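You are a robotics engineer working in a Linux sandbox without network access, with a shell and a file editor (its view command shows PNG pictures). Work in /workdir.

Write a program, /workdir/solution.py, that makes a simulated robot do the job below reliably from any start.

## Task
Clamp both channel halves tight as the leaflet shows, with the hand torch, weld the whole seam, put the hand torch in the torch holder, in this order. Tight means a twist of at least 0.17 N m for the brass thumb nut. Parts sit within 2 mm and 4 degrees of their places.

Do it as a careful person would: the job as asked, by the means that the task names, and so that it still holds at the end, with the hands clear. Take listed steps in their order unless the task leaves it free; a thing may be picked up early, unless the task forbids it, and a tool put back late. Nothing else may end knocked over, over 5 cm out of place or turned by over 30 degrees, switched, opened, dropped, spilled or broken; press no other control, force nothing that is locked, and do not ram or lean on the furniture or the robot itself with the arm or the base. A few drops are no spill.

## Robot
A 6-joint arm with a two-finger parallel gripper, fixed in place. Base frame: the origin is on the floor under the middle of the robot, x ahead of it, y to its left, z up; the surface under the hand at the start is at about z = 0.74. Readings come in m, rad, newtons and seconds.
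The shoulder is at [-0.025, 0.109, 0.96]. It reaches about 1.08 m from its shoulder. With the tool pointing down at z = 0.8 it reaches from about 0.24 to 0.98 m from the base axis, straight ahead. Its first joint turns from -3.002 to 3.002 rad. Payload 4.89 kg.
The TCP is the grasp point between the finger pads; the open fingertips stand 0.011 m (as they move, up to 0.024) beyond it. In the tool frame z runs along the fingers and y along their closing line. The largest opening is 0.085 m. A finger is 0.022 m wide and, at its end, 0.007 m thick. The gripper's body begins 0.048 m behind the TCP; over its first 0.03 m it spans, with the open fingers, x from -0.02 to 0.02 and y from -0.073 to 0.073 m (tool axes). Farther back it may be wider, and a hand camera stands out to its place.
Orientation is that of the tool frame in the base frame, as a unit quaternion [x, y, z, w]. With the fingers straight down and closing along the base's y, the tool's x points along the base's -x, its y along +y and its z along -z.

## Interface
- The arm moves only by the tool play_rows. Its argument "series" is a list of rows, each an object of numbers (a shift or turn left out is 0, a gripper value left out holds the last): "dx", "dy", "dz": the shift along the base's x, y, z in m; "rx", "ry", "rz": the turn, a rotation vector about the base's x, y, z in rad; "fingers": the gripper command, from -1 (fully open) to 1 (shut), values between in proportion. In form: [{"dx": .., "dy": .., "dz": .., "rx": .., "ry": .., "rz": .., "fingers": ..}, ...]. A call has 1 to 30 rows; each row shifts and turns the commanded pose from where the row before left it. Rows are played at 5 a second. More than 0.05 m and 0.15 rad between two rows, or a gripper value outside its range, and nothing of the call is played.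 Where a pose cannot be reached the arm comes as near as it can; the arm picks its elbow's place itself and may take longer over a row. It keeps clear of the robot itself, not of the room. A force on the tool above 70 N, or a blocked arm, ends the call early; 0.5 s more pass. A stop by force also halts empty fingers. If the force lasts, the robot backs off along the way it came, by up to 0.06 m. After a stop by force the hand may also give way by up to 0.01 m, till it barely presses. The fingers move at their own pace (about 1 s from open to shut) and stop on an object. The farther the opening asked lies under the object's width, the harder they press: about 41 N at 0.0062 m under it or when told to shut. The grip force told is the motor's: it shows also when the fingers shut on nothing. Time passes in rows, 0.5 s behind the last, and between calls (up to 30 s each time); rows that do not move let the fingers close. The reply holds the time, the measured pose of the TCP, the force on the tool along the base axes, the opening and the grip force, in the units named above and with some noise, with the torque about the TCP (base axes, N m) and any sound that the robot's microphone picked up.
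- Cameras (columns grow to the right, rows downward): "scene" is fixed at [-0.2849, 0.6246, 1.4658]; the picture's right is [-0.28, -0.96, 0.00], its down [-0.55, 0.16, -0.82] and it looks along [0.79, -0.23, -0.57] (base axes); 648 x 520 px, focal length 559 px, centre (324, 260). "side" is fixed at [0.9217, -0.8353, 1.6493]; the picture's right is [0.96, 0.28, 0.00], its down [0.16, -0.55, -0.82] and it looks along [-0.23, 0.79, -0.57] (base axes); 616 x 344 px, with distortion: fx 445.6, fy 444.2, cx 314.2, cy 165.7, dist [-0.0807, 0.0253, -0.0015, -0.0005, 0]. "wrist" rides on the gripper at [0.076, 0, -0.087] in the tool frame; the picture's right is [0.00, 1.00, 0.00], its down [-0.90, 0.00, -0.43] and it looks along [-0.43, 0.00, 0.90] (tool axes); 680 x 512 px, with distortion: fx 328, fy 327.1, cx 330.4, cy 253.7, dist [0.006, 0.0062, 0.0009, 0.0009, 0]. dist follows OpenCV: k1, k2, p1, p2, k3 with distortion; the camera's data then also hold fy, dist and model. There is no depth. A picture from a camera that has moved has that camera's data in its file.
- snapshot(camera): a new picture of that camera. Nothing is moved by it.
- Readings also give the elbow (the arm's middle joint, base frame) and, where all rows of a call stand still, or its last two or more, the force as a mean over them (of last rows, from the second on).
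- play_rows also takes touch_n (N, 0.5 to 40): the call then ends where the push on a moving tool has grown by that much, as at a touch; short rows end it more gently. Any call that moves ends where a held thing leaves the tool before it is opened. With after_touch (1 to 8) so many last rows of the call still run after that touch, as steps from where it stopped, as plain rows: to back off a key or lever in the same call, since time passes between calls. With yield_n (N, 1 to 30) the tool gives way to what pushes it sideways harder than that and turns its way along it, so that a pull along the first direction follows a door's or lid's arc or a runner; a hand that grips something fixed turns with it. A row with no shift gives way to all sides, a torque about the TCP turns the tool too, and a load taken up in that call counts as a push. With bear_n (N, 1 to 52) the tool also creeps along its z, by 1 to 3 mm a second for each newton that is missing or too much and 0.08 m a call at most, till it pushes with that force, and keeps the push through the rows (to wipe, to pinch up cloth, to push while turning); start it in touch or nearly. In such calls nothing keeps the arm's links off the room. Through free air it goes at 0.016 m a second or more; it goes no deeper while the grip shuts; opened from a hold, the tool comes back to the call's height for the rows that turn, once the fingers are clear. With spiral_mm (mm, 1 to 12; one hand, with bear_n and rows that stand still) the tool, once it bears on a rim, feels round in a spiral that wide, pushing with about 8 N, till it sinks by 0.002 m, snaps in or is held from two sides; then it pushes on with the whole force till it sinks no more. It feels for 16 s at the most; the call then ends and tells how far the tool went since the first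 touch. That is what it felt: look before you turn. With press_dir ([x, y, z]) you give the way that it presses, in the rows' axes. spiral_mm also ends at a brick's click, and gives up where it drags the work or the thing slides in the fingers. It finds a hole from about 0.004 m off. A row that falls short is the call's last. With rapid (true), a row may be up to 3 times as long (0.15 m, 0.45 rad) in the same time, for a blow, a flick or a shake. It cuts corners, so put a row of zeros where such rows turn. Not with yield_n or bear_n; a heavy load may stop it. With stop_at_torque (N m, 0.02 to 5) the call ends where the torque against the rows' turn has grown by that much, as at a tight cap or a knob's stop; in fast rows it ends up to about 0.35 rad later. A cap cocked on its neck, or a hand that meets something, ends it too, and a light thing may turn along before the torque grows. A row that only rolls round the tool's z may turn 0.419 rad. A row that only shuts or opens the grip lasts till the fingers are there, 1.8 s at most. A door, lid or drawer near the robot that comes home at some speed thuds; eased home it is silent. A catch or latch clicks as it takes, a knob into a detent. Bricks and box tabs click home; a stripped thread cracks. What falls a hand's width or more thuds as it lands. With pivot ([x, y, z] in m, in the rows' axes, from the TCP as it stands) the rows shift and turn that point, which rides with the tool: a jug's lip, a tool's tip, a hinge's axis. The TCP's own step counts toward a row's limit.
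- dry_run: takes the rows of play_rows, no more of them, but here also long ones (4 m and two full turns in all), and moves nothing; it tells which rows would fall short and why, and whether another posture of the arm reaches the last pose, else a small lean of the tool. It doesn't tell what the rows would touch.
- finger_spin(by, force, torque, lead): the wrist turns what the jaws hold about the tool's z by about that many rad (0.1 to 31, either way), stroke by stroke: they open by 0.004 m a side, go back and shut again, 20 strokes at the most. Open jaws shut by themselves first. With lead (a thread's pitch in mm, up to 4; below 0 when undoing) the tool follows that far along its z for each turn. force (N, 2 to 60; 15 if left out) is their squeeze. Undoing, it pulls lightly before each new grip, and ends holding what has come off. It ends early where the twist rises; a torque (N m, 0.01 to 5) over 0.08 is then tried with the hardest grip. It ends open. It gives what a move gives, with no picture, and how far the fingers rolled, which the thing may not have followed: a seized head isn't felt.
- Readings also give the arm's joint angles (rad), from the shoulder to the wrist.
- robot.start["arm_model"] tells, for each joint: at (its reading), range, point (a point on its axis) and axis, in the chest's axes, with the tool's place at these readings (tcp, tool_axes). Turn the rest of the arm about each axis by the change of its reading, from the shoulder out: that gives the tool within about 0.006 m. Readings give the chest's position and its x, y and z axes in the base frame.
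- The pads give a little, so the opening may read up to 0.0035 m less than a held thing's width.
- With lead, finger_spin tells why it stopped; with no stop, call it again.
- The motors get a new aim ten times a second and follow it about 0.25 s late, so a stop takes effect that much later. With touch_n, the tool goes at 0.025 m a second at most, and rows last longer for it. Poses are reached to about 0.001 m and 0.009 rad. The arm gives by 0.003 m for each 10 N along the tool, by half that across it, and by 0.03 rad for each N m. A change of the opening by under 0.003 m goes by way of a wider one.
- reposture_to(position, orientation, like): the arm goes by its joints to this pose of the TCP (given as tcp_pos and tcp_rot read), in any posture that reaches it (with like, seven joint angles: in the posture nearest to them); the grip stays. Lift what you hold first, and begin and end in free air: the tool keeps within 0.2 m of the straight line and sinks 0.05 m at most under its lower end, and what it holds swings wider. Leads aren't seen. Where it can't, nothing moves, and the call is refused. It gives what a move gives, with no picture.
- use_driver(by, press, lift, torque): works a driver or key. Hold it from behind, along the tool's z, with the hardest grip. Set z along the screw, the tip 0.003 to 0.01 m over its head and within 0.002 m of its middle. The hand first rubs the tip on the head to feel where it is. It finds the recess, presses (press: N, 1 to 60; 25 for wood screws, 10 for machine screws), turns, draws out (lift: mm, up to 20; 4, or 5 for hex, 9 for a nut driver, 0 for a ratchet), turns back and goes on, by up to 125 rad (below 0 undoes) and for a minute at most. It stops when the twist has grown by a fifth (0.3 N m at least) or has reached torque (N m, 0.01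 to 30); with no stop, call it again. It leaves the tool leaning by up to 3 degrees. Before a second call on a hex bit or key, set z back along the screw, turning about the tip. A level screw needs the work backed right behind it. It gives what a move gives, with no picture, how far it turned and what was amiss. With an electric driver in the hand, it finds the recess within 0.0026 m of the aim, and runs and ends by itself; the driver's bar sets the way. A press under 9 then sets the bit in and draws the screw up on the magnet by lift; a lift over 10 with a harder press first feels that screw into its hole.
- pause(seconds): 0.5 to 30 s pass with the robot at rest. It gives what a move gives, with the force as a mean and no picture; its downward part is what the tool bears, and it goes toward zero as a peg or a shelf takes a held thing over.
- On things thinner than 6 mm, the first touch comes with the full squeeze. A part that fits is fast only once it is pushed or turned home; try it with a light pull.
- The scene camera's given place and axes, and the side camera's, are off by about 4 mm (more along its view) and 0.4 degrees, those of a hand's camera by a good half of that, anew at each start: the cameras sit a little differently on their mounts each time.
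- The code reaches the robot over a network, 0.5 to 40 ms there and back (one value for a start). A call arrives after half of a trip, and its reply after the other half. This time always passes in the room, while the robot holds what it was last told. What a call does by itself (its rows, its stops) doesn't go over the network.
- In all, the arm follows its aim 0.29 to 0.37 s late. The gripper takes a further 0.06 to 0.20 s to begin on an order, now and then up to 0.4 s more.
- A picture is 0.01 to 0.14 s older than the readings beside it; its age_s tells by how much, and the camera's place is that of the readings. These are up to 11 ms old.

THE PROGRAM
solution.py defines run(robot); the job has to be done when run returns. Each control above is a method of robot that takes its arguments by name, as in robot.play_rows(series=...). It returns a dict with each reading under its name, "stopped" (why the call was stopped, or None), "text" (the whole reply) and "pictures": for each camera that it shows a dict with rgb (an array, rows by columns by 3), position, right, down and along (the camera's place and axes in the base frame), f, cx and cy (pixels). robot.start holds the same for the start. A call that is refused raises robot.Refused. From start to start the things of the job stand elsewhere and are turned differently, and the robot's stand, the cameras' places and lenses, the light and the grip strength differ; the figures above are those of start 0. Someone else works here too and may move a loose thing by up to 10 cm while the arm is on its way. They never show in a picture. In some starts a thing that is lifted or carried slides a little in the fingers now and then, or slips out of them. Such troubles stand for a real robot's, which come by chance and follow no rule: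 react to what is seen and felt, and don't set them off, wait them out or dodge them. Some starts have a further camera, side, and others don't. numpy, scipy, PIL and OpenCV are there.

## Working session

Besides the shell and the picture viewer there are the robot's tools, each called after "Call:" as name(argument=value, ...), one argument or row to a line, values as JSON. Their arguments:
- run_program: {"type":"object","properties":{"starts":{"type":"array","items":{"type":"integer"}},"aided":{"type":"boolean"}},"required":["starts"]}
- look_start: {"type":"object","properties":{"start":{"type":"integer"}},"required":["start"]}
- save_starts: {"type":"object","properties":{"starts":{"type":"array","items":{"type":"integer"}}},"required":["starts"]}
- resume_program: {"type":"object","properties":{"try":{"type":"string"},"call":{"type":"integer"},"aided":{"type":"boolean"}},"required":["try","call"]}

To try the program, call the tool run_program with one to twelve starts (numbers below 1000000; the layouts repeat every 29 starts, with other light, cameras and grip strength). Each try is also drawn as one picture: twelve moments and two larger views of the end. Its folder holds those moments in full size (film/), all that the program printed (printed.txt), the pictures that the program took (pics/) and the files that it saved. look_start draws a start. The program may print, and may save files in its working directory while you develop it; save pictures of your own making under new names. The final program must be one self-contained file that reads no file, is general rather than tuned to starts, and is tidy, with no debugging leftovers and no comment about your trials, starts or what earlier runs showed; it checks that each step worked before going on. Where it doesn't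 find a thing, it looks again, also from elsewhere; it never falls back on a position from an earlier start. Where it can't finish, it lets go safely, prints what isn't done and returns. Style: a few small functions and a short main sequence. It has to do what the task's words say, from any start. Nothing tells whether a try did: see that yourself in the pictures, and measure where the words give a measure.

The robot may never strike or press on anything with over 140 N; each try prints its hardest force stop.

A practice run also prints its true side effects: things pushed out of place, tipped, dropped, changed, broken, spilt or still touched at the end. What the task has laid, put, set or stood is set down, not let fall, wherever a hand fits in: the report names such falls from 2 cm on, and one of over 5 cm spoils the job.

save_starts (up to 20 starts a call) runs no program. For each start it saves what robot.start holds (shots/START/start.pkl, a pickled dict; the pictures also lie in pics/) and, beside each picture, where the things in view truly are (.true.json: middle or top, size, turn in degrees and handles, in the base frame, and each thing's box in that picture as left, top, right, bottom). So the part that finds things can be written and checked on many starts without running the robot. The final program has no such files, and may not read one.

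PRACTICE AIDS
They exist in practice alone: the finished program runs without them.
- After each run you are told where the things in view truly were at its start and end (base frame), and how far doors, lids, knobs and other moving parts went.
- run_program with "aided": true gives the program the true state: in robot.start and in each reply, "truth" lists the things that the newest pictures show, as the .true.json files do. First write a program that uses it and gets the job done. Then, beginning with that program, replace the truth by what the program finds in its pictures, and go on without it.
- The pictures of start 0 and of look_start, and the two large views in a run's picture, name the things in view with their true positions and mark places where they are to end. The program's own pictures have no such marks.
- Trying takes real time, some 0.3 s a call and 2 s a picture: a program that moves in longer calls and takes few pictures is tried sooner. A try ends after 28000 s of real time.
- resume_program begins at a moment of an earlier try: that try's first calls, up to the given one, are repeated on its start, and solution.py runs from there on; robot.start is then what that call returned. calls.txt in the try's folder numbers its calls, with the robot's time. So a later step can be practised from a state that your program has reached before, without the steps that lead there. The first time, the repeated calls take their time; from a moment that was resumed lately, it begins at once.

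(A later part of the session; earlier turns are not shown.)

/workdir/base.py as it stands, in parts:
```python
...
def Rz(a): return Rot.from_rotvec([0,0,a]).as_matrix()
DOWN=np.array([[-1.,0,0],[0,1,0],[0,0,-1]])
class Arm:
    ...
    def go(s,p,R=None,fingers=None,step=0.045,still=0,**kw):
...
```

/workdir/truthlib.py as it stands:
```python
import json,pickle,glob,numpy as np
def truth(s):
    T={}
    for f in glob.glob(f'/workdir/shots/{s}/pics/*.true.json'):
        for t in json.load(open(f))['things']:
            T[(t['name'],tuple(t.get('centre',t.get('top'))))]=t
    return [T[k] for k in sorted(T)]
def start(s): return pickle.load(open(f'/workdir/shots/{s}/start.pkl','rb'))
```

View /workdir/v/a.png

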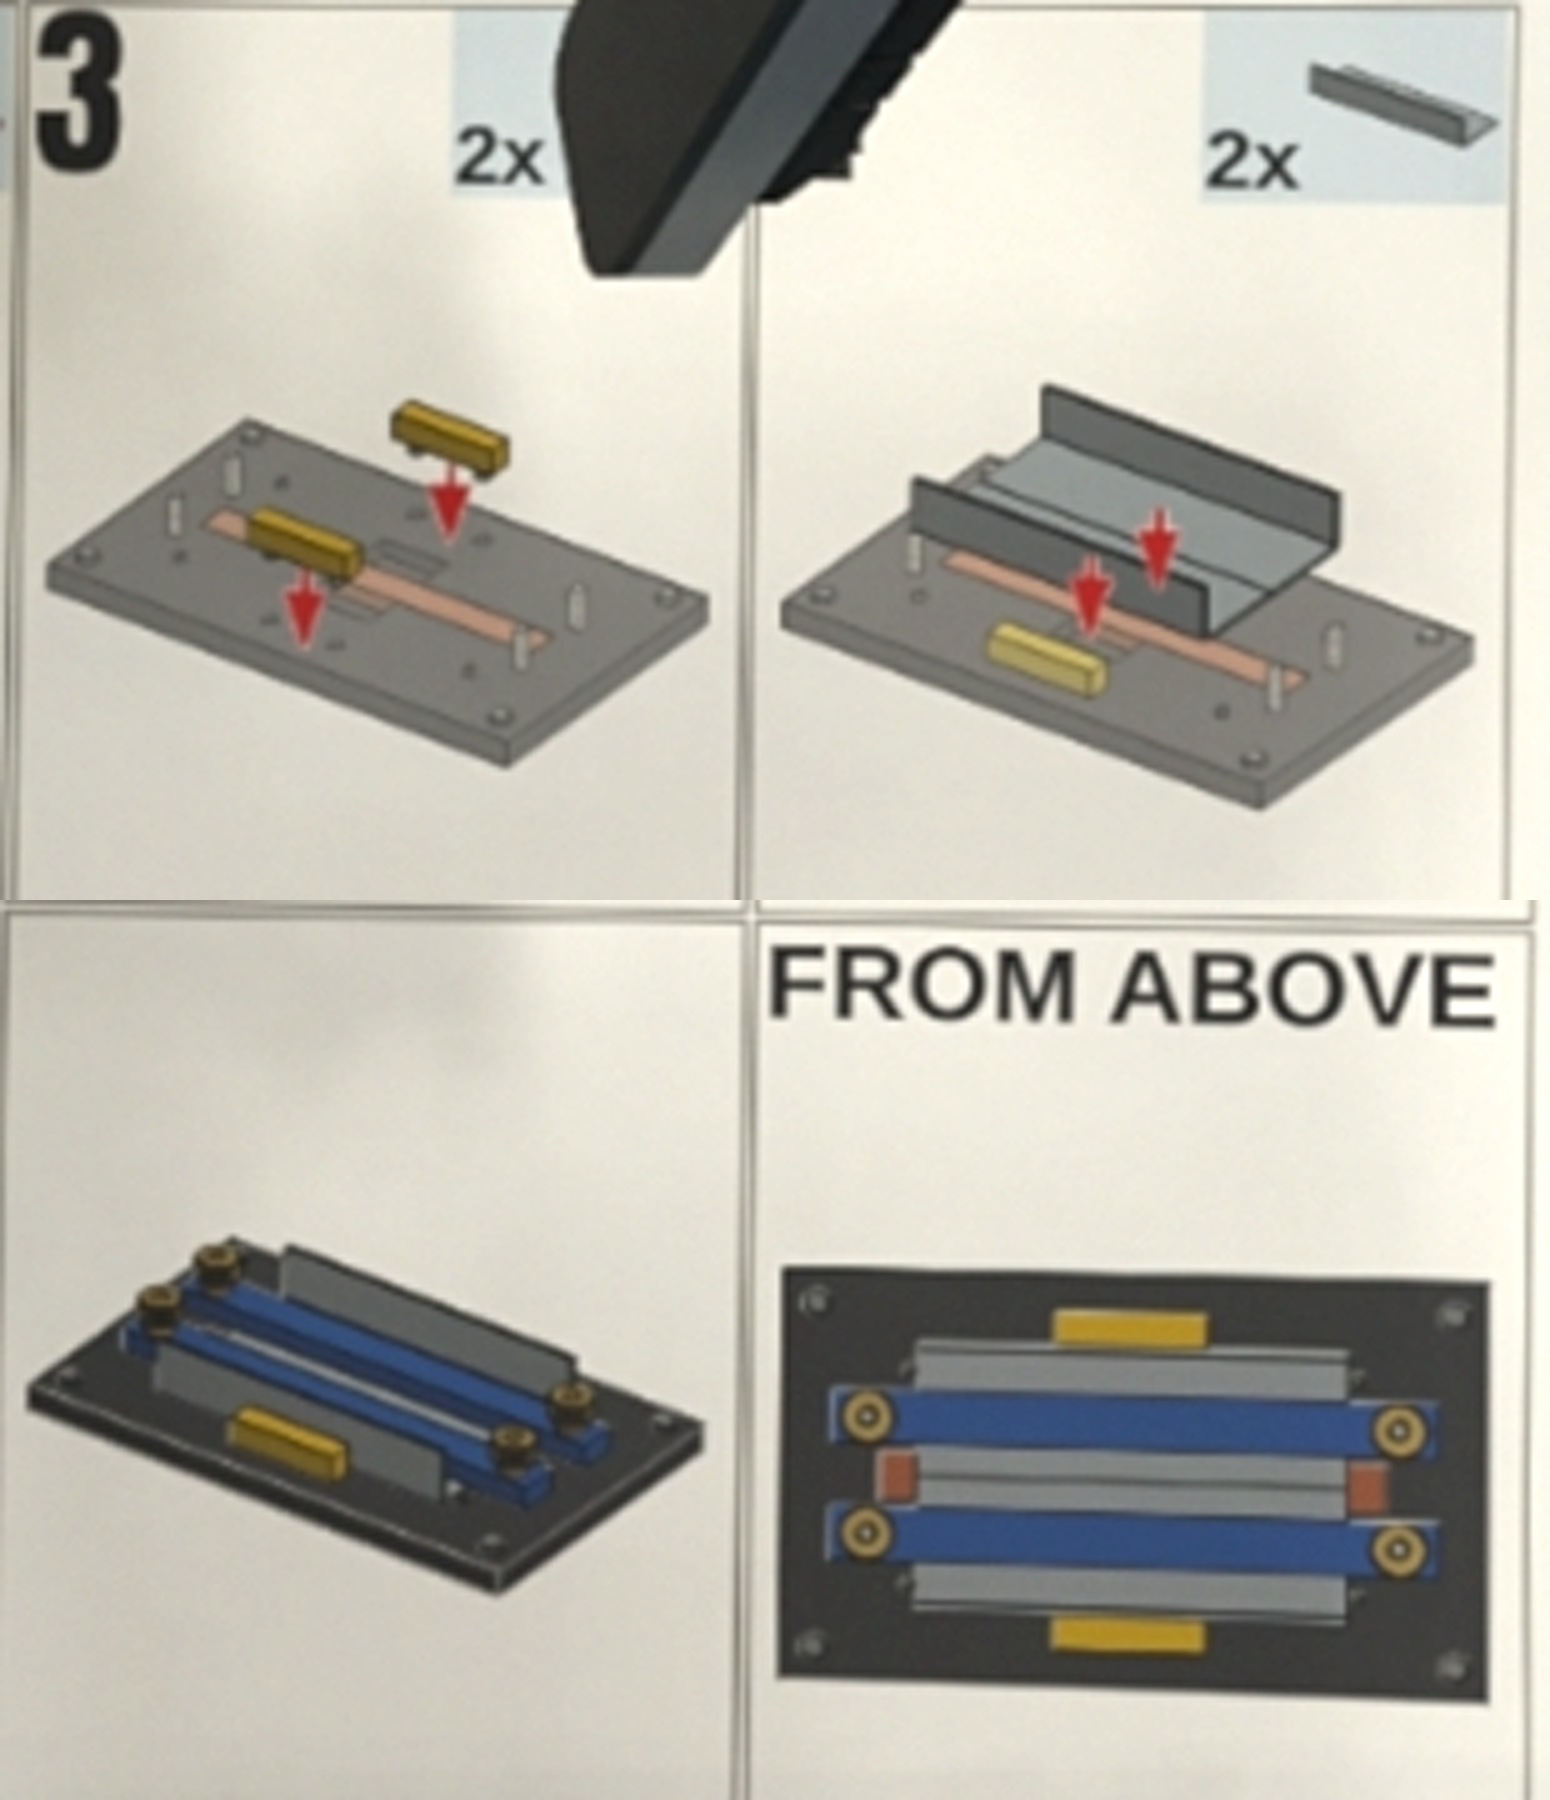

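```bash
cd /workdir; cat > ex2.py <<'E'
def run(robot):
    a=Arm(robot)
    T=robot.start['truth']
    j=[t for t in T if t['name']=='seam jig'][0]
    c=np.array(j['centre']); c[2]=0.74; J=Rz(np.radians(j['yaw']))
    W=lambda x,y,z: c+J@np.array([x,y,z])/1000
    def ori(yaw,tilt):
        return J@Rz(np.radians(90+yaw))@Rot.from_rotvec([0,-np.radians(tilt),0]).as_matrix()@DOWN
    log=[]
    def view(cam,yaw,tilt):
        R=ori(yaw,tilt); p=W(*cam)-R@np.array([0.076,0,-0.087])
        r=a.go(p,R,still=4); print(cam,yaw,tilt,p, a.pos-p)
        rep=robot.snapshot(camera='wrist'); log.append(rep)
    def at(t,dist,yaw,tilt,off=-10):
        # camera looks at t, off degrees from the optical axis
        el=np.radians(tilt+25.6+off); y=np.radians(90+yaw)
        d=np.array([np.cos(y)*np.sin(el),np.sin(y)*np.sin(el),-np.cos(el)])
        view(tuple(np.round(np.array(t)-dist*d)),yaw,tilt)
    a.go(a.p+[0,0,0.05],fingers=-1)
    for yaw in (0,45,90,135,-45,-90,-135):
        at((0,0,15),260,yaw,0,-18)
    for yaw in (-90,0,90):
        at((0,0,15),200,yaw,0,-18)
    at((0,0,15),260,0,25,-18)
    at((0,0,15),260,0,-25,-5)
    at((0,0,15),260,-90,25,-18)
    at((0,0,15),260,-90,-25,-5)
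    view((100,0,300),-90,25)
    at((345,0,90),260,-90,25,-15)
    at((345,-60,70),240,-90,35,-15)
    view((200,-100,350),-45,25)
    at((345,-60,80),260,-45,35,-15)
    at((345,-60,80),240,0,35,-15)
    view((345,-100,350),0,0)
    at((345,-40,160),200,0,0,-20)
    view((100,-200,350),0,0)
    at((185,-119,10),170,0,30,-10)
    at((94,-148,10),170,0,30,-10)
    at((36,-155,10),170,0,0,-25)
    view((0,-200,350),0,0)
    at((-105,-223,10),200,0,0,-20)
    at((-105,-223,10),200,10,30,-10)
    pickle.dump(log,open('log.pkl','wb'))
E
cat base.py ex2.py > solution.py
```

```text
(no output)
```

Call:
run_program(
  starts=[4],
  aided=true,
)

```text
start 4: the program ran to its end; ended at 83 s after 59 calls; force stops 0; side effects: none; picture: runs/004_start4/film.png
truly, at the start (base frame, m): copper backing bar middle [0.85, -0.2, 0.757], turned -90.0 degrees; side stop middle [0.596, -0.385, 0.751], turned -80.0 degrees; steel channel half middle [0.492, -0.095, 0.756], turned -172.0 degrees; blue hold-down bar middle [0.779, 0.08, 0.758], turned -90.0 degrees; side stop middle [0.917, -0.244, 0.751], turned 146.0 degrees; steel channel half middle [0.635, 0.122, 0.756], turned -79.0 degrees; blue hold-down bar middle [0.831, 0.08, 0.758], turned -90.0 degrees; brass thumb nut middle [0.56, -0.236, 0.749], turned 75.0 degrees; brass thumb nut middle [0.586, -0.567, 0.749], turned -51.0 degrees; brass thumb nut middle [0.585, -0.491, 0.749], turned -103.0 degrees; brass thumb nut middle [0.567, -0.294, 0.749], turned -108.0 degrees; hand torch middle [0.716, -0.545, 0.829], turned -90.0 degrees; seam jig middle [0.715, -0.2, 0.759], turned -90.0 degrees; torch holder top [0.695, -0.545, 0.747], turned -90.0 degrees
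truly, at the end (base frame, m): copper backing bar middle [0.85, -0.2, 0.757], turned -90.0 degrees; side stop middle [0.596, -0.385, 0.751], turned -80.0 degrees; steel channel half middle [0.492, -0.095, 0.756], turned -172.0 degrees; blue hold-down bar middle [0.779, 0.08, 0.758], turned -90.0 degrees; side stop middle [0.917, -0.244, 0.751], turned 146.0 degrees; steel channel half middle [0.635, 0.122, 0.756], turned -79.0 degrees; blue hold-down bar middle [0.831, 0.08, 0.758], turned -90.0 degrees; brass thumb nut middle [0.56, -0.236, 0.749], turned 75.0 degrees; brass thumb nut middle [0.586, -0.567, 0.749], turned -51.0 degrees; brass thumb nut middle [0.585, -0.491, 0.749], turned -103.0 degrees; brass thumb nut middle [0.567, -0.294, 0.749], turned -108.0 degrees; hand torch middle [0.716, -0.545, 0.829], turned -90.0 degrees; seam jig middle [0.715, -0.2, 0.759], turned -90.0 degrees; torch holder top [0.695, -0.545, 0.747], turned -90.0 degrees
loat64(213.0)) 0 0 [ 0.765 -0.2    0.866] [ 0.0003 -0.0006 -0.0011]
(np.float64(26.0), np.float64(-0.0), np.float64(213.0)) 90 0 [ 0.715 -0.15   0.866] [ 1.e-04  1.e-03 -9.e-04]
(np.float64(-0.0), np.float64(-140.0), np.float64(234.0)) 0 25 [ 0.68064718 -0.2         0.92727021] [-0.00094718 -0.0011     -0.00017021]
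(np.float64(0.0), np.float64(20.0), np.float64(274.0)) 0 -25 [ 0.7671116  -0.2         0.90303223] [-0.0017116   0.0007     -0.00083223]
(np.float64(-140.0), np.float64(0.0), np.float64(234.0)) -90 25 [ 0.715      -0.16564718  0.92727021] [-0.0014     -0.00045282  0.00092979]
(np.float64(20.0), np.float64(0.0), np.float64(274.0)) -90 -25 [ 0.715      -0.2521116   0.90303223] [-0.0004     -0.0016884  -0.00023223]
(100, 0, 300) -90 25 [ 0.715      -0.40564718  0.99327021] [ 1.00000000e-04 -6.52819414e-04 -3.70210420e-04]
(np.float64(194.0), np.float64(0.0), np.float64(301.0)) -90 25 [ 0.715      -0.49964718  0.99427021] [ 1.50000000e-03 -3.75281941e-03  2.97895799e-05]
(np.float64(174.0), np.float64(-60.0), np.float64(238.0)) -90 35 [ 0.655      -0.48615671  0.95032558] [ 0.0046     -0.00064329 -0.00112558]
(200, -100, 350) -45 25 [ 0.68970384 -0.47470384  1.04327021] [-0.00060384 -0.00029616 -0.00147021]
(np.float64(214.0), np.float64(-191.0), np.float64(262.0)) -45 35 [ 0.60330677 -0.49330677  0.97432558] [-0.00110677 -0.00249323 -0.00012558]
(np.float64(345.0), np.float64(-231.0), np.float64(248.0)) 0 35 [ 0.59615671 -0.545       0.96032558] [4.32946715e-05 1.11022302e-16 9.74418690e-04]
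(345, -100, 350) 0 0 [ 0.691 -0.545  1.003] [-0.0009  0.0031 -0.0003]
(np.float64(345.0), np.float64(-60.0), np.float64(359.0)) 0 0 [ 0.731 -0.545  1.012] [-1.0e-04  1.9e-03  2.0e-04]
(100, -200, 350) 0 0 [ 0.591 -0.3    1.003] [ 0.0026 -0.0002  0.    ]
(np.float64(185.0), np.float64(-240.0), np.float64(129.0)) 0 30 [ 0.58431793 -0.385       0.83165579] [ 0.00178207 -0.0023      0.00124421]
(np.float64(94.0), np.float64(-269.0), np.float64(129.0)) 0 30 [ 0.55531793 -0.294       0.83165579] [ 9.82069312e-04 -6.00000000e-04 -5.57898708e-05]
(np.float64(36.0), np.float64(-157.0), np.float64(180.0)) 0 0 [ 0.634 -0.236  0.833] [-0.0003 -0.0009 -0.001 ]
(0, -200, 350) 0 0 [ 0.591 -0.2    1.003] [-0.0012 -0.0032 -0.0013]
(np.float64(-105.0), np.float64(-243.0), np.float64(209.0)) 0 0 [ 0.548 -0.095  0.862] [ 0.0008 -0.0005  0.0005]
(np.float64(-80.0), np.float64(-364.0), np.float64(150.0)) 10 30 [ 0.45865715 -0.10101714  0.85265579] [0.00174285 0.00011714 0.00014421]
```

```bash
cd /workdir; ls runs/004_start4; python3 - <<'E'
import cv2,pickle,numpy as np
L=pickle.load(open('runs/004_start4/log.pkl','rb'))
print(len(L)); print({k:v for k,v in L[0].items() if k not in('pictures',)}); print({k:v for k,v in L[0]['pictures']['wrist'].items() if k!='rgb'})
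ims=[cv2.rotate(r['pictures']['wrist']['rgb'][:,:,::-1],cv2.ROTATE_180) for r in L]
ims+= [ims[0]*0]*3
cv2.imwrite('v/a.png',np.vstack([np.hstack(ims[15:18]),np.hstack(ims[18:21]),np.hstack([ims[21],ims[23],ims[24]])]))
E
```

```text
calls.txt
film
film.png
log.pkl
pics
printed.txt
solution.py
29
{'stopped': None, 'text': 'taken', 'taken': '', 'truth': [{'name': 'copper backing bar', 'centre': [0.85, -0.2, 0.757], 'size': [0.2, 0.02, 0.01], 'yaw': -90.0, 'tilt': 0, 'foot_top_z': [0.752, 0.762]}, {'name': 'side stop', 'centre': [0.596, -0.385, 0.751], 'size': [0.06, 0.014, 0.023], 'yaw': -80.0, 'tilt': 0, 'foot_top_z': [0.74, 0.763]}, {'name': 'steel channel half', 'centre': [0.492, -0.095, 0.756], 'size': [0.17, 0.055, 0.032], 'yaw': -172.0, 'tilt': 0, 'foot_top_z': [0.74, 0.772]}, {'name': 'blue hold-down bar', 'centre': [0.779, 0.08, 0.758], 'size': [0.24, 0.022, 0.012], 'yaw': -90.0, 'tilt': 0, 'foot_top_z': [0.752, 0.764]}, {'name': 'side stop', 'centre': [0.917, -0.244, 0.751], 'size': [0.06, 0.014, 0.023], 'yaw': 146.0, 'tilt': 0, 'foot_top_z': [0.74, 0.763]}, {'name': 'steel channel half', 'centre': [0.635, 0.122, 0.756], 'size': [0.17, 0.055, 0.032], 'yaw': -79.0, 'tilt': 0, 'foot_top_z': [0.74, 0.772]}, {'name': 'blue hold-down bar', 'centre': [0.831, 0.08, 0.758], 'size': [0.24, 0.022, 0.012], 'yaw': -90.0, 'tilt': 0, 'foot_top_z': [0.752, 0.764]}, {'name': 'brass thumb nut', 'centre': [0.56, -0.236, 0.749], 'size': [0.022, 0.022, 0.018], 'yaw': 75.0, 'tilt': 0, 'foot_top_z': [0.74, 0.758]}, {'name': 'brass thumb nut', 'centre': [0.586, -0.567, 0.749], 'size': [0.022, 0.022, 0.018], 'yaw': -51.0, 'tilt': 0, 'foot_top_z': [0.74, 0.758]}, {'name': 'brass thumb nut', 'centre': [0.585, -0.491, 0.749], 'size': [0.022, 0.022, 0.018], 'yaw': -103.0, 'tilt': 0, 'foot_top_z':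 [0.74, 0.758]}, {'name': 'brass thumb nut', 'centre': [0.567, -0.294, 0.749], 'size': [0.022, 0.022, 0.018], 'yaw': -108.0, 'tilt': 0, 'foot_top_z': [0.74, 0.758]}, {'name': 'hand torch', 'centre': [0.716, -0.545, 0.829], 'size': [0.036, 0.182, 0.148], 'yaw': -90.0, 'tilt': 0, 'foot_top_z': [0.755, 0.903]}, {'name': 'seam jig', 'centre': [0.715, -0.2, 0.759], 'size': [0.28, 0.17, 0.038], 'yaw': -90.0, 'tilt': 0, 'foot_top_z': [0.74, 0.778]}, {'name': 'torch holder', 'top': [0.695, -0.545, 0.747], 'size': [0.072, 0.19], 'yaw': -90.0}, {'name': 'hand torch cable', 'centre': [0.936, -0.416, 0.773], 'corners': [[0.952, -0.284, 0.744], [0.808, -0.545, 0.883], [1.005, -0.495, 0.775], [1.022, -0.32, 0.744]], 'top_z': 0.884}, {'name': 'jig leaflet', 'centre': [0.981, 0.164, 0.873], 'size': [0.42, 0.193, 0.265], 'yaw': -92.0, 'tilt': 0, 'foot_top_z': [0.74, 1.005]}]}
{'position': array([ 0.6787, -0.1996,  1.0161]), 'right': array([-0.0013,  1.    , -0.0012]), 'down': array([0.9031, 0.0016, 0.4293]), 'along': array([ 4.293e-01, -6.000e-04, -9.031e-01]), 'f': 328.0, 'cx': 330.4, 'cy': 253.7, 'fy': 327.1, 'dist': array([0.006 , 0.0062, 0.0009, 0.0009, 0.    ]), 'model': 'radial', 'age_s': 0.049}
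```

View /workdir/v/a.png

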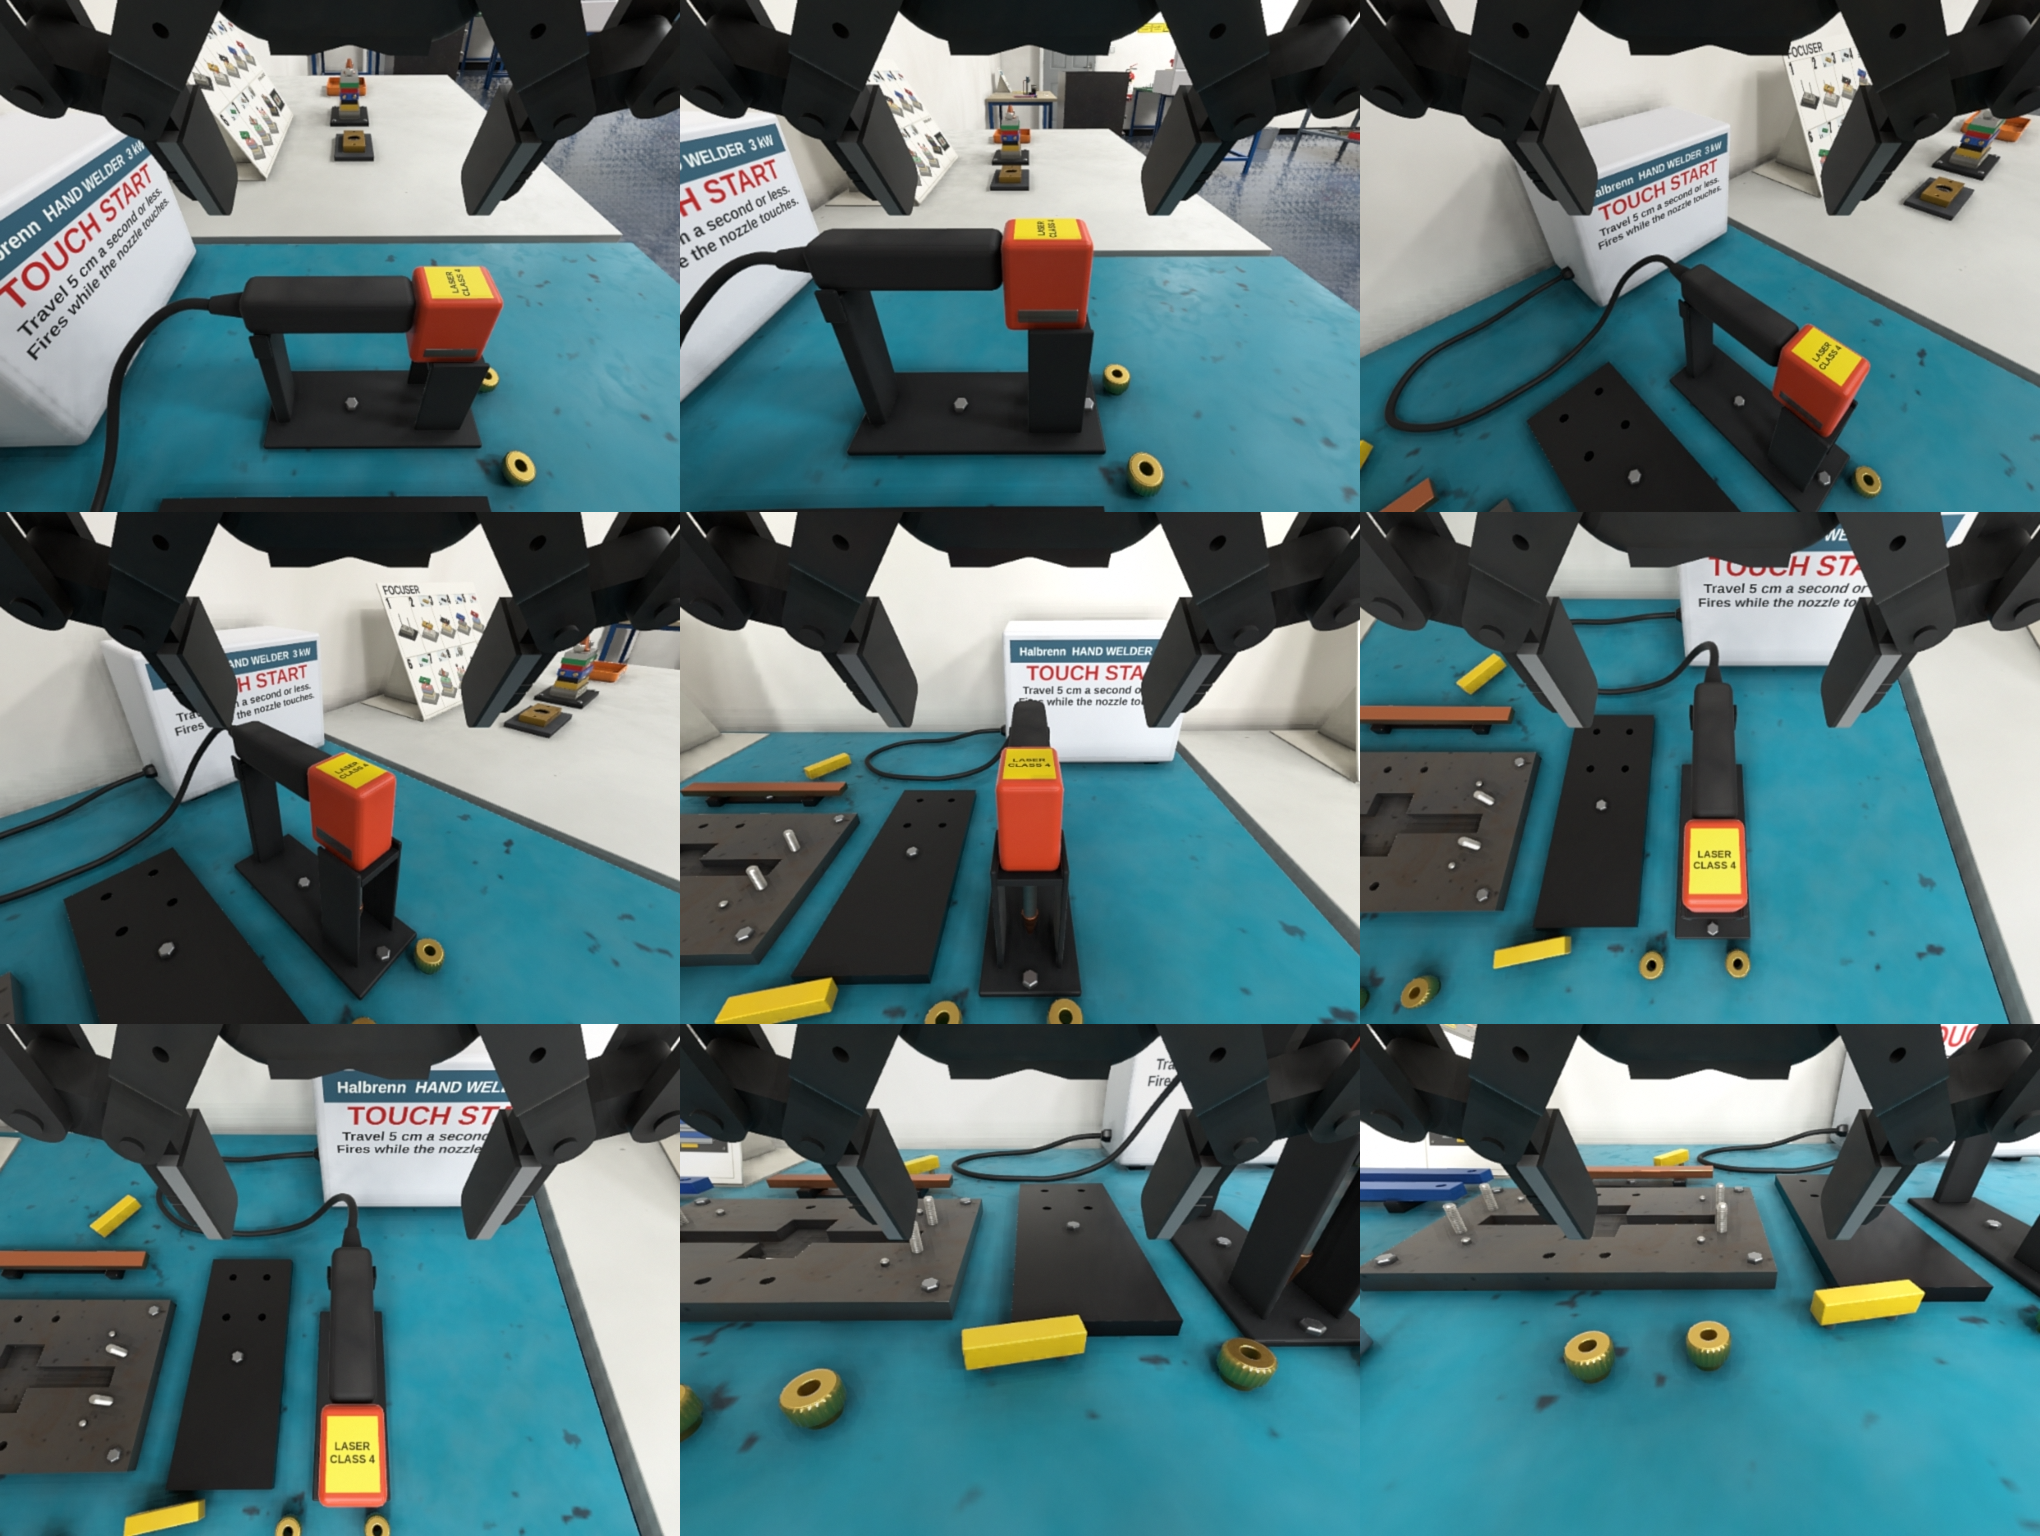

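```bash
cd /workdir; cat > geo.py <<'E'
import numpy as np, cv2, pickle
from scipy.spatial.transform import Rotation as Rot
def Rz(a): return Rot.from_rotvec([0,0,a]).as_matrix()
class Cam:
    def __init__(s,p,he=np.zeros(6)):
        s.rgb=p['rgb']; R=np.array([p['right'],p['down'],p['along']]).T
        U,_,V=np.linalg.svd(R); s.R0=U@V; s.p0=np.array(p['position'])
        s.f=np.array([p['f'],p.get('fy',p['f'])]); s.c=np.array([p['cx'],p['cy']]); s.k=np.array(p.get('dist',np.zeros(5)))
        s.set(he)
    def set(s,he):
        s.R=s.R0@Rot.from_rotvec(he[3:6]).as_matrix(); s.p=s.p0+s.R0@he[:3]
    def proj(s,P):
        q=(np.asarray(P)-s.p)@s.R; x=q[...,0]/q[...,2]; y=q[...,1]/q[...,2]; r=x*x+y*y; k=s.k
        g=1+r*(k[0]+r*(k[1]+r*k[4]))
        return np.stack([x*g+2*k[2]*x*y+k[3]*(r+2*x*x),y*g+k[2]*(r+2*y*y)+2*k[3]*x*y],-1)*s.f+s.c
    def ray(s,uv):
        K=np.array([[s.f[0],0,s.c[0]],[0,s.f[1],s.c[1]],[0,0,1]])
        n=cv2.undistortPoints(np.asarray(uv,float).reshape(-1,1,2),K,s.k).reshape(-1,2)
        return np.c_[n,np.ones(len(n))]@s.R.T
    def hit(s,uv,z):
        d=s.ray(uv); return s.p+d*((z-s.p[2])/d[:,2])[:,None]
def rect(cam,o,ex,ey,xr,yr,res):
    xs=np.arange(xr[0],xr[1],res); ys=np.arange(yr[1],yr[0],-res)
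    X,Y=np.meshgrid(xs,ys); P=o+X[...,None]*ex+Y[...,None]*ey
    uv=cam.proj(P).astype(np.float32)
    return cv2.remap(cam.rgb,uv[...,0],uv[...,1],cv2.INTER_CUBIC)
E
python3 - <<'E'
from geo import *
from truthlib import *
for s in range(0,29,3):
    st=start(s); p=st['pictures']['wrist']; c=Cam(p); R=Rot.from_quat(st['tcp_rot']).as_matrix()
    print(s,(R.T@(c.p-st['tcp_pos'])).round(4),(R.T@c.R[:,2]).round(4),(R.T@c.R[:,0]).round(4),p['f'],p['fy'],p['cx'],p['cy'],p['dist'],p['rgb'].shape, st['pictures']['scene']['rgb'].shape, st['gripper_width'])
L=pickle.load(open('runs/004_start4/log.pkl','rb'))
J=Rz(-np.pi/2); o=np.array([.715,-.2,.755])
ims=[rect(Cam(r['pictures']['wrist']),o,J[:,0],J[:,1],(-.16,.16),(-.1,.1),.0005)[:,:,::-1] for r in L[:12]]
cv2.imwrite('v/a.png',np.vstack([np.hstack(ims[i:i+3]) for i in (0,3,6,9)]))
E
```

```text
0 [ 0.0764 -0.0002 -0.0871] [-0.4321 -0.001   0.9018] [-6.e-04  1.e+00  8.e-04] 328.0 327.1 330.4 253.7 [0.006  0.0062 0.0009 0.0009 0.    ] (512, 680, 3) (520, 648, 3) 0.0852
3 [ 0.0746 -0.0005 -0.0874] [-4.301e-01 -8.000e-04  9.028e-01] [-2.e-04  1.e+00  8.e-04] 328.0 327.1 330.4 253.7 [0.006  0.0062 0.0009 0.0009 0.    ] (512, 680, 3) (520, 648, 3) 0.0849
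6 [ 0.0765  0.0007 -0.087 ] [-4.317e-01  6.000e-04  9.020e-01] [-0.0018  1.     -0.0016] 328.0 327.1 330.4 253.7 [0.006  0.0062 0.0009 0.0009 0.    ] (512, 680, 3) (520, 648, 3) 0.0851
9 [ 0.0751  0.0009 -0.087 ] [-0.4295  0.0016  0.9031] [ 6.0e-04  1.0e+00 -1.5e-03] 328.0 327.1 330.4 253.7 [0.006  0.0062 0.0009 0.0009 0.    ] (512, 680, 3) (520, 648, 3) 0.0851
12 [ 0.0744  0.     -0.0871] [-0.4301 -0.0015  0.9028] [-9.0e-04  1.0e+00  1.3e-03] 328.0 327.1 330.4 253.7 [0.006  0.0062 0.0009 0.0009 0.    ] (512, 680, 3) (520, 648, 3) 0.0853
15 [ 0.0753  0.0013 -0.0872] [-4.289e-01  7.000e-04  9.033e-01] [-6.0e-04  1.0e+00 -1.1e-03] 328.0 327.1 330.4 253.7 [0.006  0.0062 0.0009 0.0009 0.    ] (512, 680, 3) (520, 648, 3) 0.0852
18 [ 0.0754  0.0007 -0.0873] [-4.315e-01  9.000e-04  9.021e-01] [ 2.e-04  1.e+00 -9.e-04] 328.0 327.1 330.4 253.7 [0.006  0.0062 0.0009 0.0009 0.    ] (512, 680, 3) (520, 648, 3) 0.0853
21 [ 0.0767  0.0004 -0.0872] [-4.298e-01  1.000e-04  9.029e-01] [1.3e-03 1.0e+00 5.0e-04] 328.0 327.1 330.4 253.7 [0.006  0.0062 0.0009 0.0009 0.    ] (512, 680, 3) (520, 648, 3) 0.0851
24 [ 0.0761  0.001  -0.0873] [-4.303e-01 -4.000e-04  9.027e-01] [7.e-04 1.e+00 7.e-04] 328.0 327.1 330.4 253.7 [0.006  0.0062 0.0009 0.0009 0.    ] (512, 680, 3) (520, 648, 3) 0.0851
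27 [ 0.0765  0.0008 -0.087 ] [-0.4303 -0.0017  0.9027] [-6.0e-04  1.0e+00  1.7e-03] 328.0 327.1 330.4 253.7 [0.006  0.0062 0.0009 0.0009 0.    ] (512, 680, 3) (520, 648, 3) 0.0851
```

View /workdir/v/a.png

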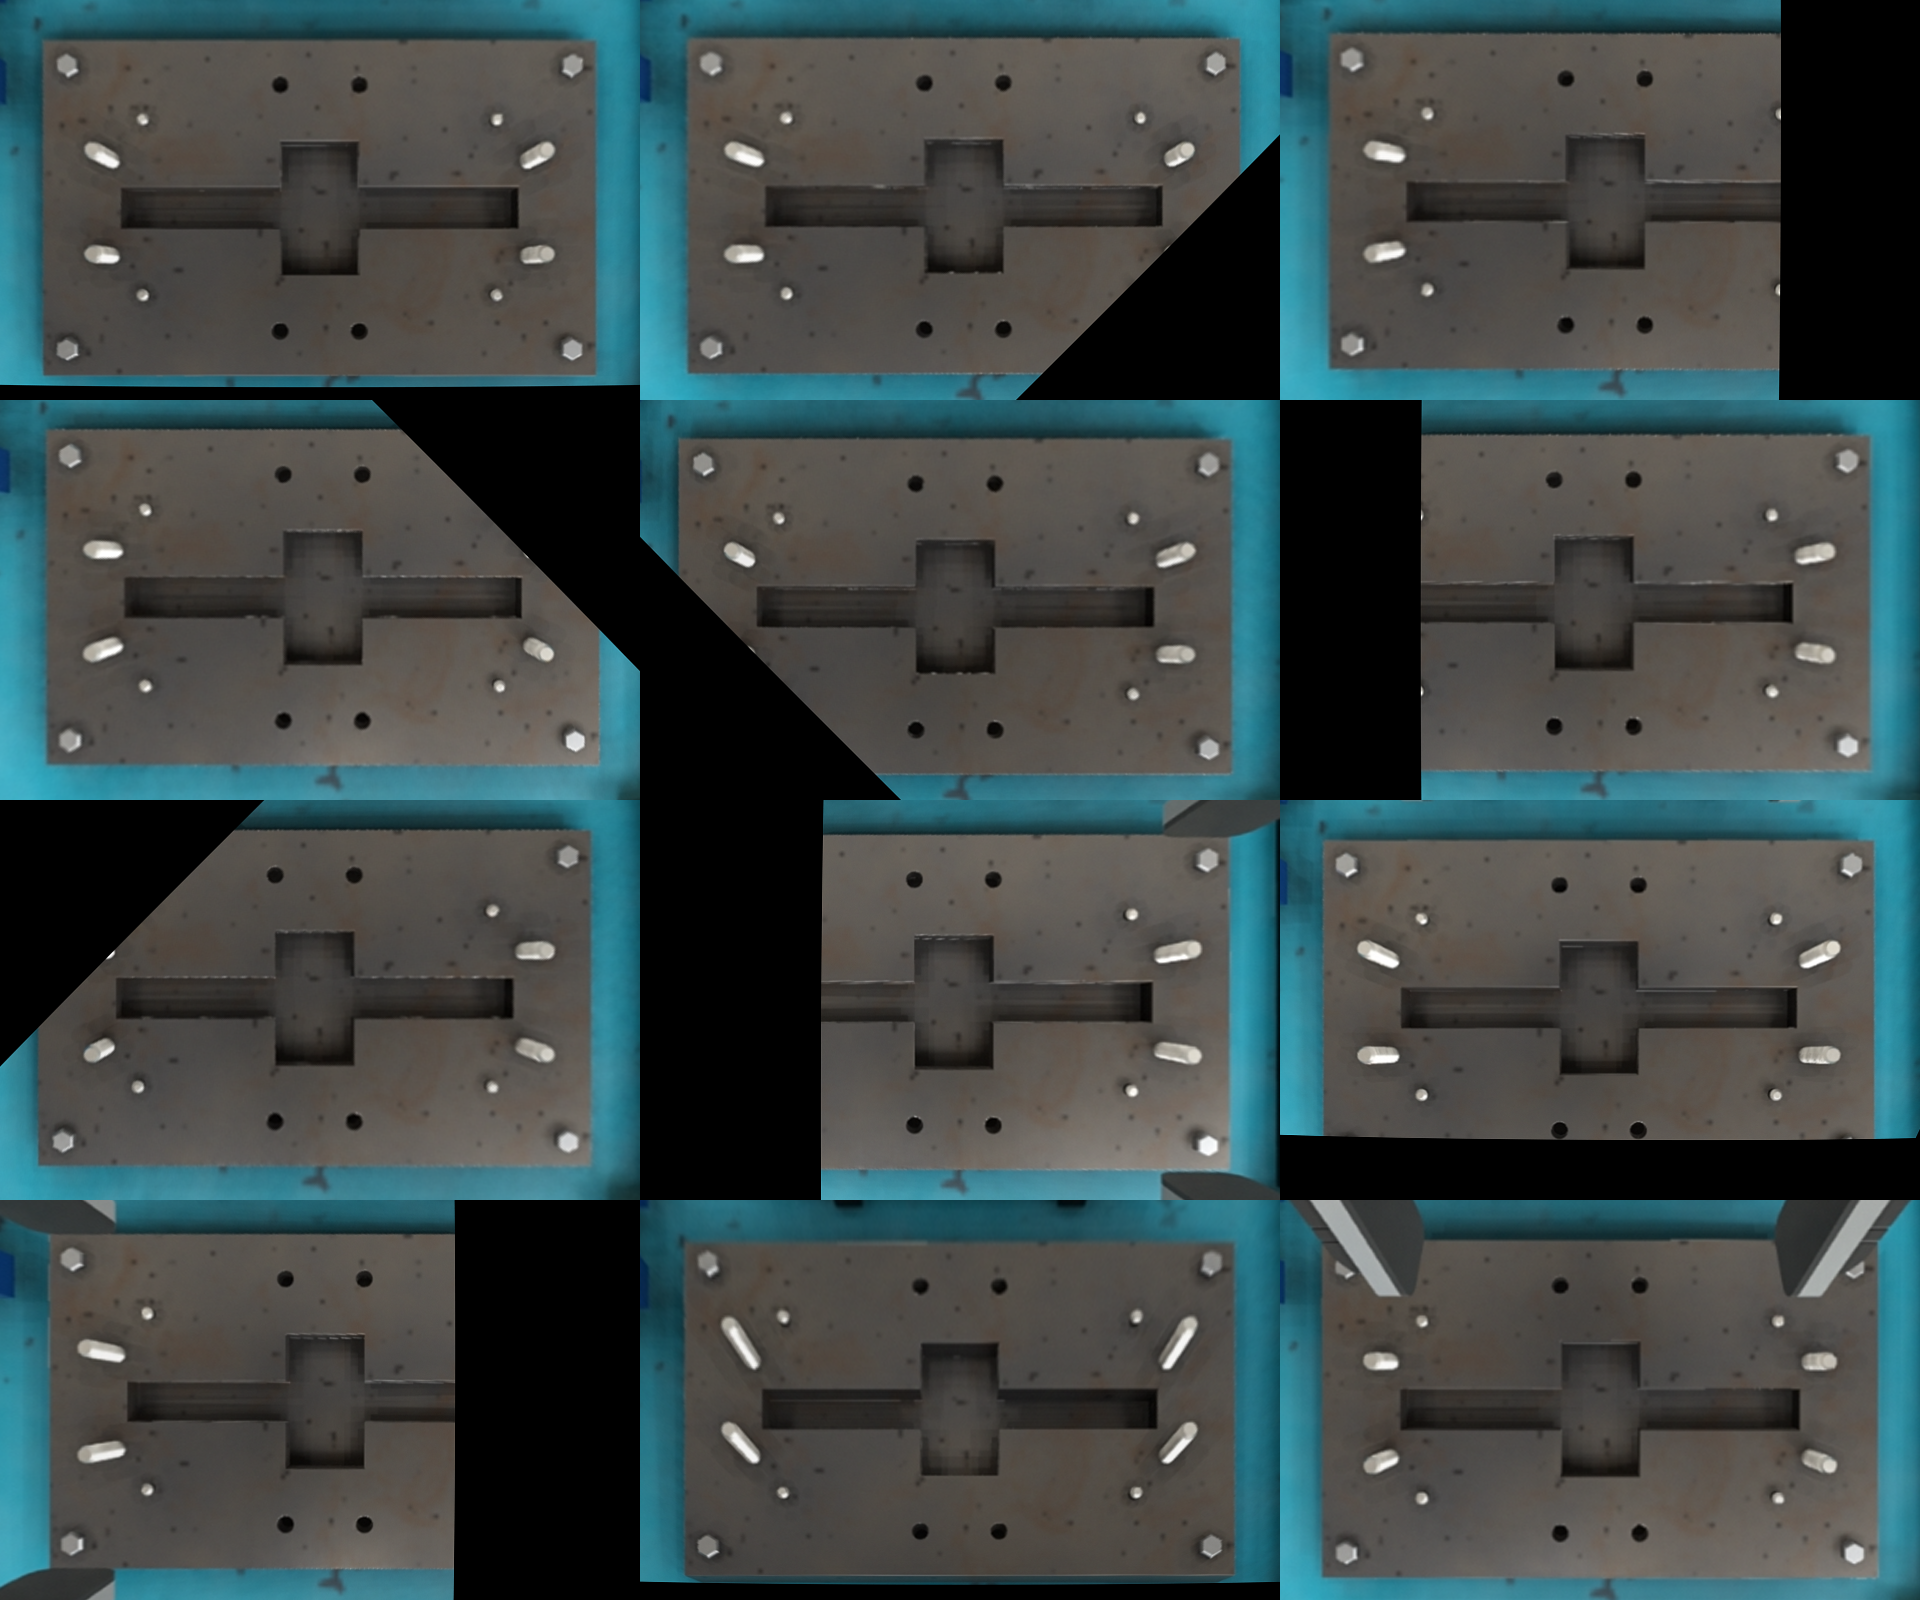

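```bash
cd /workdir; cat > ba.py <<'E'
from geo import *
from scipy.optimize import least_squares
L=pickle.load(open('runs/004_start4/log.pkl','rb'))[:14]
J=Rz(-np.pi/2); o=np.array([.715,-.2,.74])
cams=[Cam(r['pictures']['wrist']) for r in L]
F=[(sx*20,sy*62,14,-1,4) for sx in(-1,1) for sy in(-1,1)]+[(sx*127,sy*72,17,1,5.5) for sx in(-1,1) for sy in(-1,1)]+[(sx*89,sy*44,17,1,2.5) for sx in(-1,1) for sy in(-1,1)]
F=np.array(F,float)
obs=[]
for i,c in enumerate(cams):
    for k,(x,y,z,sg,r) in enumerate(F):
        P=o+J@np.array([x,y,z])/1e3; uv=c.proj(P)
        if not(15<uv[0]<665 and 15<uv[1]<290): continue
        res=.0002
        g=rect(c,P,J[:,0],J[:,1],(-.012,.012),(-.012,.012),res).astype(float).mean(2)
        d=sg*(g-np.median(g)); m=(d>0.5*np.percentile(d,99)).astype(np.uint8)
        n,lab,st,ce=cv2.connectedComponentsWithStats(m); b=1+np.argmax(st[1:,4])
        q=P+J[:,0]*(ce[b,0]*res-.012)+J[:,1]*(.012-ce[b,1]*res)
        obs.append((i,k,c.proj(q),np.sqrt(st[b,4]/np.pi)*res*1e3))
def resid(x):
    for c in cams: c.set(x[:6])
    P=x[6:].reshape(-1,3)
    return np.concatenate([cams[i].proj(o+J@P[k])-uv for i,k,uv,_ in obs])
x0=np.r_[np.zeros(6),F[:,:3].ravel()/1e3]
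r=least_squares(resid,x0,loss='soft_l1',f_scale=.3)
print('he',(r.x[:6]*1e3).round(2)); print((r.x[6:].reshape(-1,3)*1e3).round(2)); e=resid(r.x).reshape(-1,2)
print('rms',np.sqrt((e**2).mean()),np.median(abs(e)))
for i in range(14): 
    m=np.array([o_[0]==i for o_ in obs]); print(i,m.sum(),np.median(e[m],0).round(2),e[m].std(0).round(2))
for k in range(12): print(k,np.median([o_[3] for o_ in obs if o_[1]==k]))
np.save('he4.npy',r.x[:6])
E
python3 ba.py
```

```text
he [-0.27  3.26 -1.26 -0.9   1.94 -0.13]
[[ -20.4   -63.17   15.27]
 [ -20.51   61.14   15.26]
 [  19.49  -63.14   15.37]
 [  19.35   61.12   15.38]
 [-125.92  -72.27   18.79]
 [-126.52   69.69   18.44]
 [ 125.07  -71.98   19.39]
 [ 125.     69.61   18.89]
 [ -88.77  -44.98   18.21]
 [ -88.79   42.85   18.53]
 [  87.64  -44.9    19.14]
 [  87.68   42.69   19.13]]
rms 1.5209429989748178 0.11062527510068776
0 12 [-0.02 -0.01] [0.14 0.15]
1 9 [0.01 0.1 ] [0.11 0.1 ]
2 6 [-0.04  0.08] [0.09 0.06]
3 9 [0.13 0.01] [0.14 0.09]
4 9 [-0.02  0.05] [0.1  0.14]
5 6 [ 0.27 -0.2 ] [0.1  0.06]
6 9 [0.01 0.19] [0.19 0.14]
7 6 [-0.02 -0.16] [0.18 0.08]
8 10 [-0.53 -0.05] [0.74 6.6 ]
9 6 [ 0.29 -0.02] [0.15 0.08]
10 12 [-0.01  0.07] [0.19 0.1 ]
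11 8 [0.1  0.16] [0.1 0.1]
12 8 [ 0.14 -0.11] [0.17 0.1 ]
13 8 [-0.12 -0.1 ] [0.09 0.08]
0 3.977430007642864
1 3.9347926074927484
2 3.992612748273065
3 3.9573787284315487
4 4.7027270045319005
5 4.684454810462214
6 4.627710005596104
7 4.741206608625383
8 2.7350102323042016
9 2.657087096885416
10 2.4913776899522952
11 2.5718484355443803
```

```bash
cd /workdir; ls -la --time-style=full-iso runs/004_start4 runs/004_start4/film | head -30
```

```text
runs/004_start4:
total 30956
drwxr-xr-x 4 agent agent     4096 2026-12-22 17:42:33.526710784 +0000 .
drwxr-xr-x 4 agent agent     4096 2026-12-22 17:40:49.078706966 +0000 ..
-rw-r--r-- 1 agent agent     1137 1970-01-01 00:00:00.000000000 +0000 calls.txt
drwxr-xr-x 2 agent agent     4096 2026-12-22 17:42:33.514710783 +0000 film
-rw-r--r-- 1 agent agent  1295034 1970-01-01 00:00:00.000000000 +0000 film.png
-rw-r--r-- 1 agent agent 30370667 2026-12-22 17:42:24.442710452 +0000 log.pkl
drwxr-xr-x 2 agent agent     4096 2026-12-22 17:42:24.414233683 +0000 pics
-rw-r--r-- 1 agent agent     3564 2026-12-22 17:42:23.012276246 +0000 printed.txt
-rw-r--r-- 1 agent agent     3121 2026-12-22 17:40:49.085006785 +0000 solution.py

runs/004_start4/film:
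total 2536
drwxr-xr-x 2 agent agent   4096 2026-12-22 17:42:33.514710783 +0000 .
drwxr-xr-x 4 agent agent   4096 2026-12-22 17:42:33.526710784 +0000 ..
-rw-r--r-- 1 agent agent 233555 1970-01-01 00:00:00.000000000 +0000 00_0s.png
-rw-r--r-- 1 agent agent 207988 1970-01-01 00:00:00.000000000 +0000 01_7s.png
-rw-r--r-- 1 agent agent 205059 1970-01-01 00:00:00.000000000 +0000 02_13s.png
-rw-r--r-- 1 agent agent 205977 1970-01-01 00:00:00.000000000 +0000 03_24s.png
-rw-r--r-- 1 agent agent 208018 1970-01-01 00:00:00.000000000 +0000 04_31s.png
-rw-r--r-- 1 agent agent 207984 1970-01-01 00:00:00.000000000 +0000 05_38s.png
-rw-r--r-- 1 agent agent 206324 1970-01-01 00:00:00.000000000 +0000 06_45s.png
-rw-r--r-- 1 agent agent 209358 1970-01-01 00:00:00.000000000 +0000 07_51s.png
-rw-r--r-- 1 agent agent 212112 1970-01-01 00:00:00.000000000 +0000 08_58s.png
-rw-r--r-- 1 agent agent 213912 1970-01-01 00:00:00.000000000 +0000 09_72s.png
-rw-r--r-- 1 agent agent 213564 1970-01-01 00:00:00.000000000 +0000 10_78s.png
-rw-r--r-- 1 agent agent 236474 1970-01-01 00:00:00.000000000 +0000 11_83s.png
```

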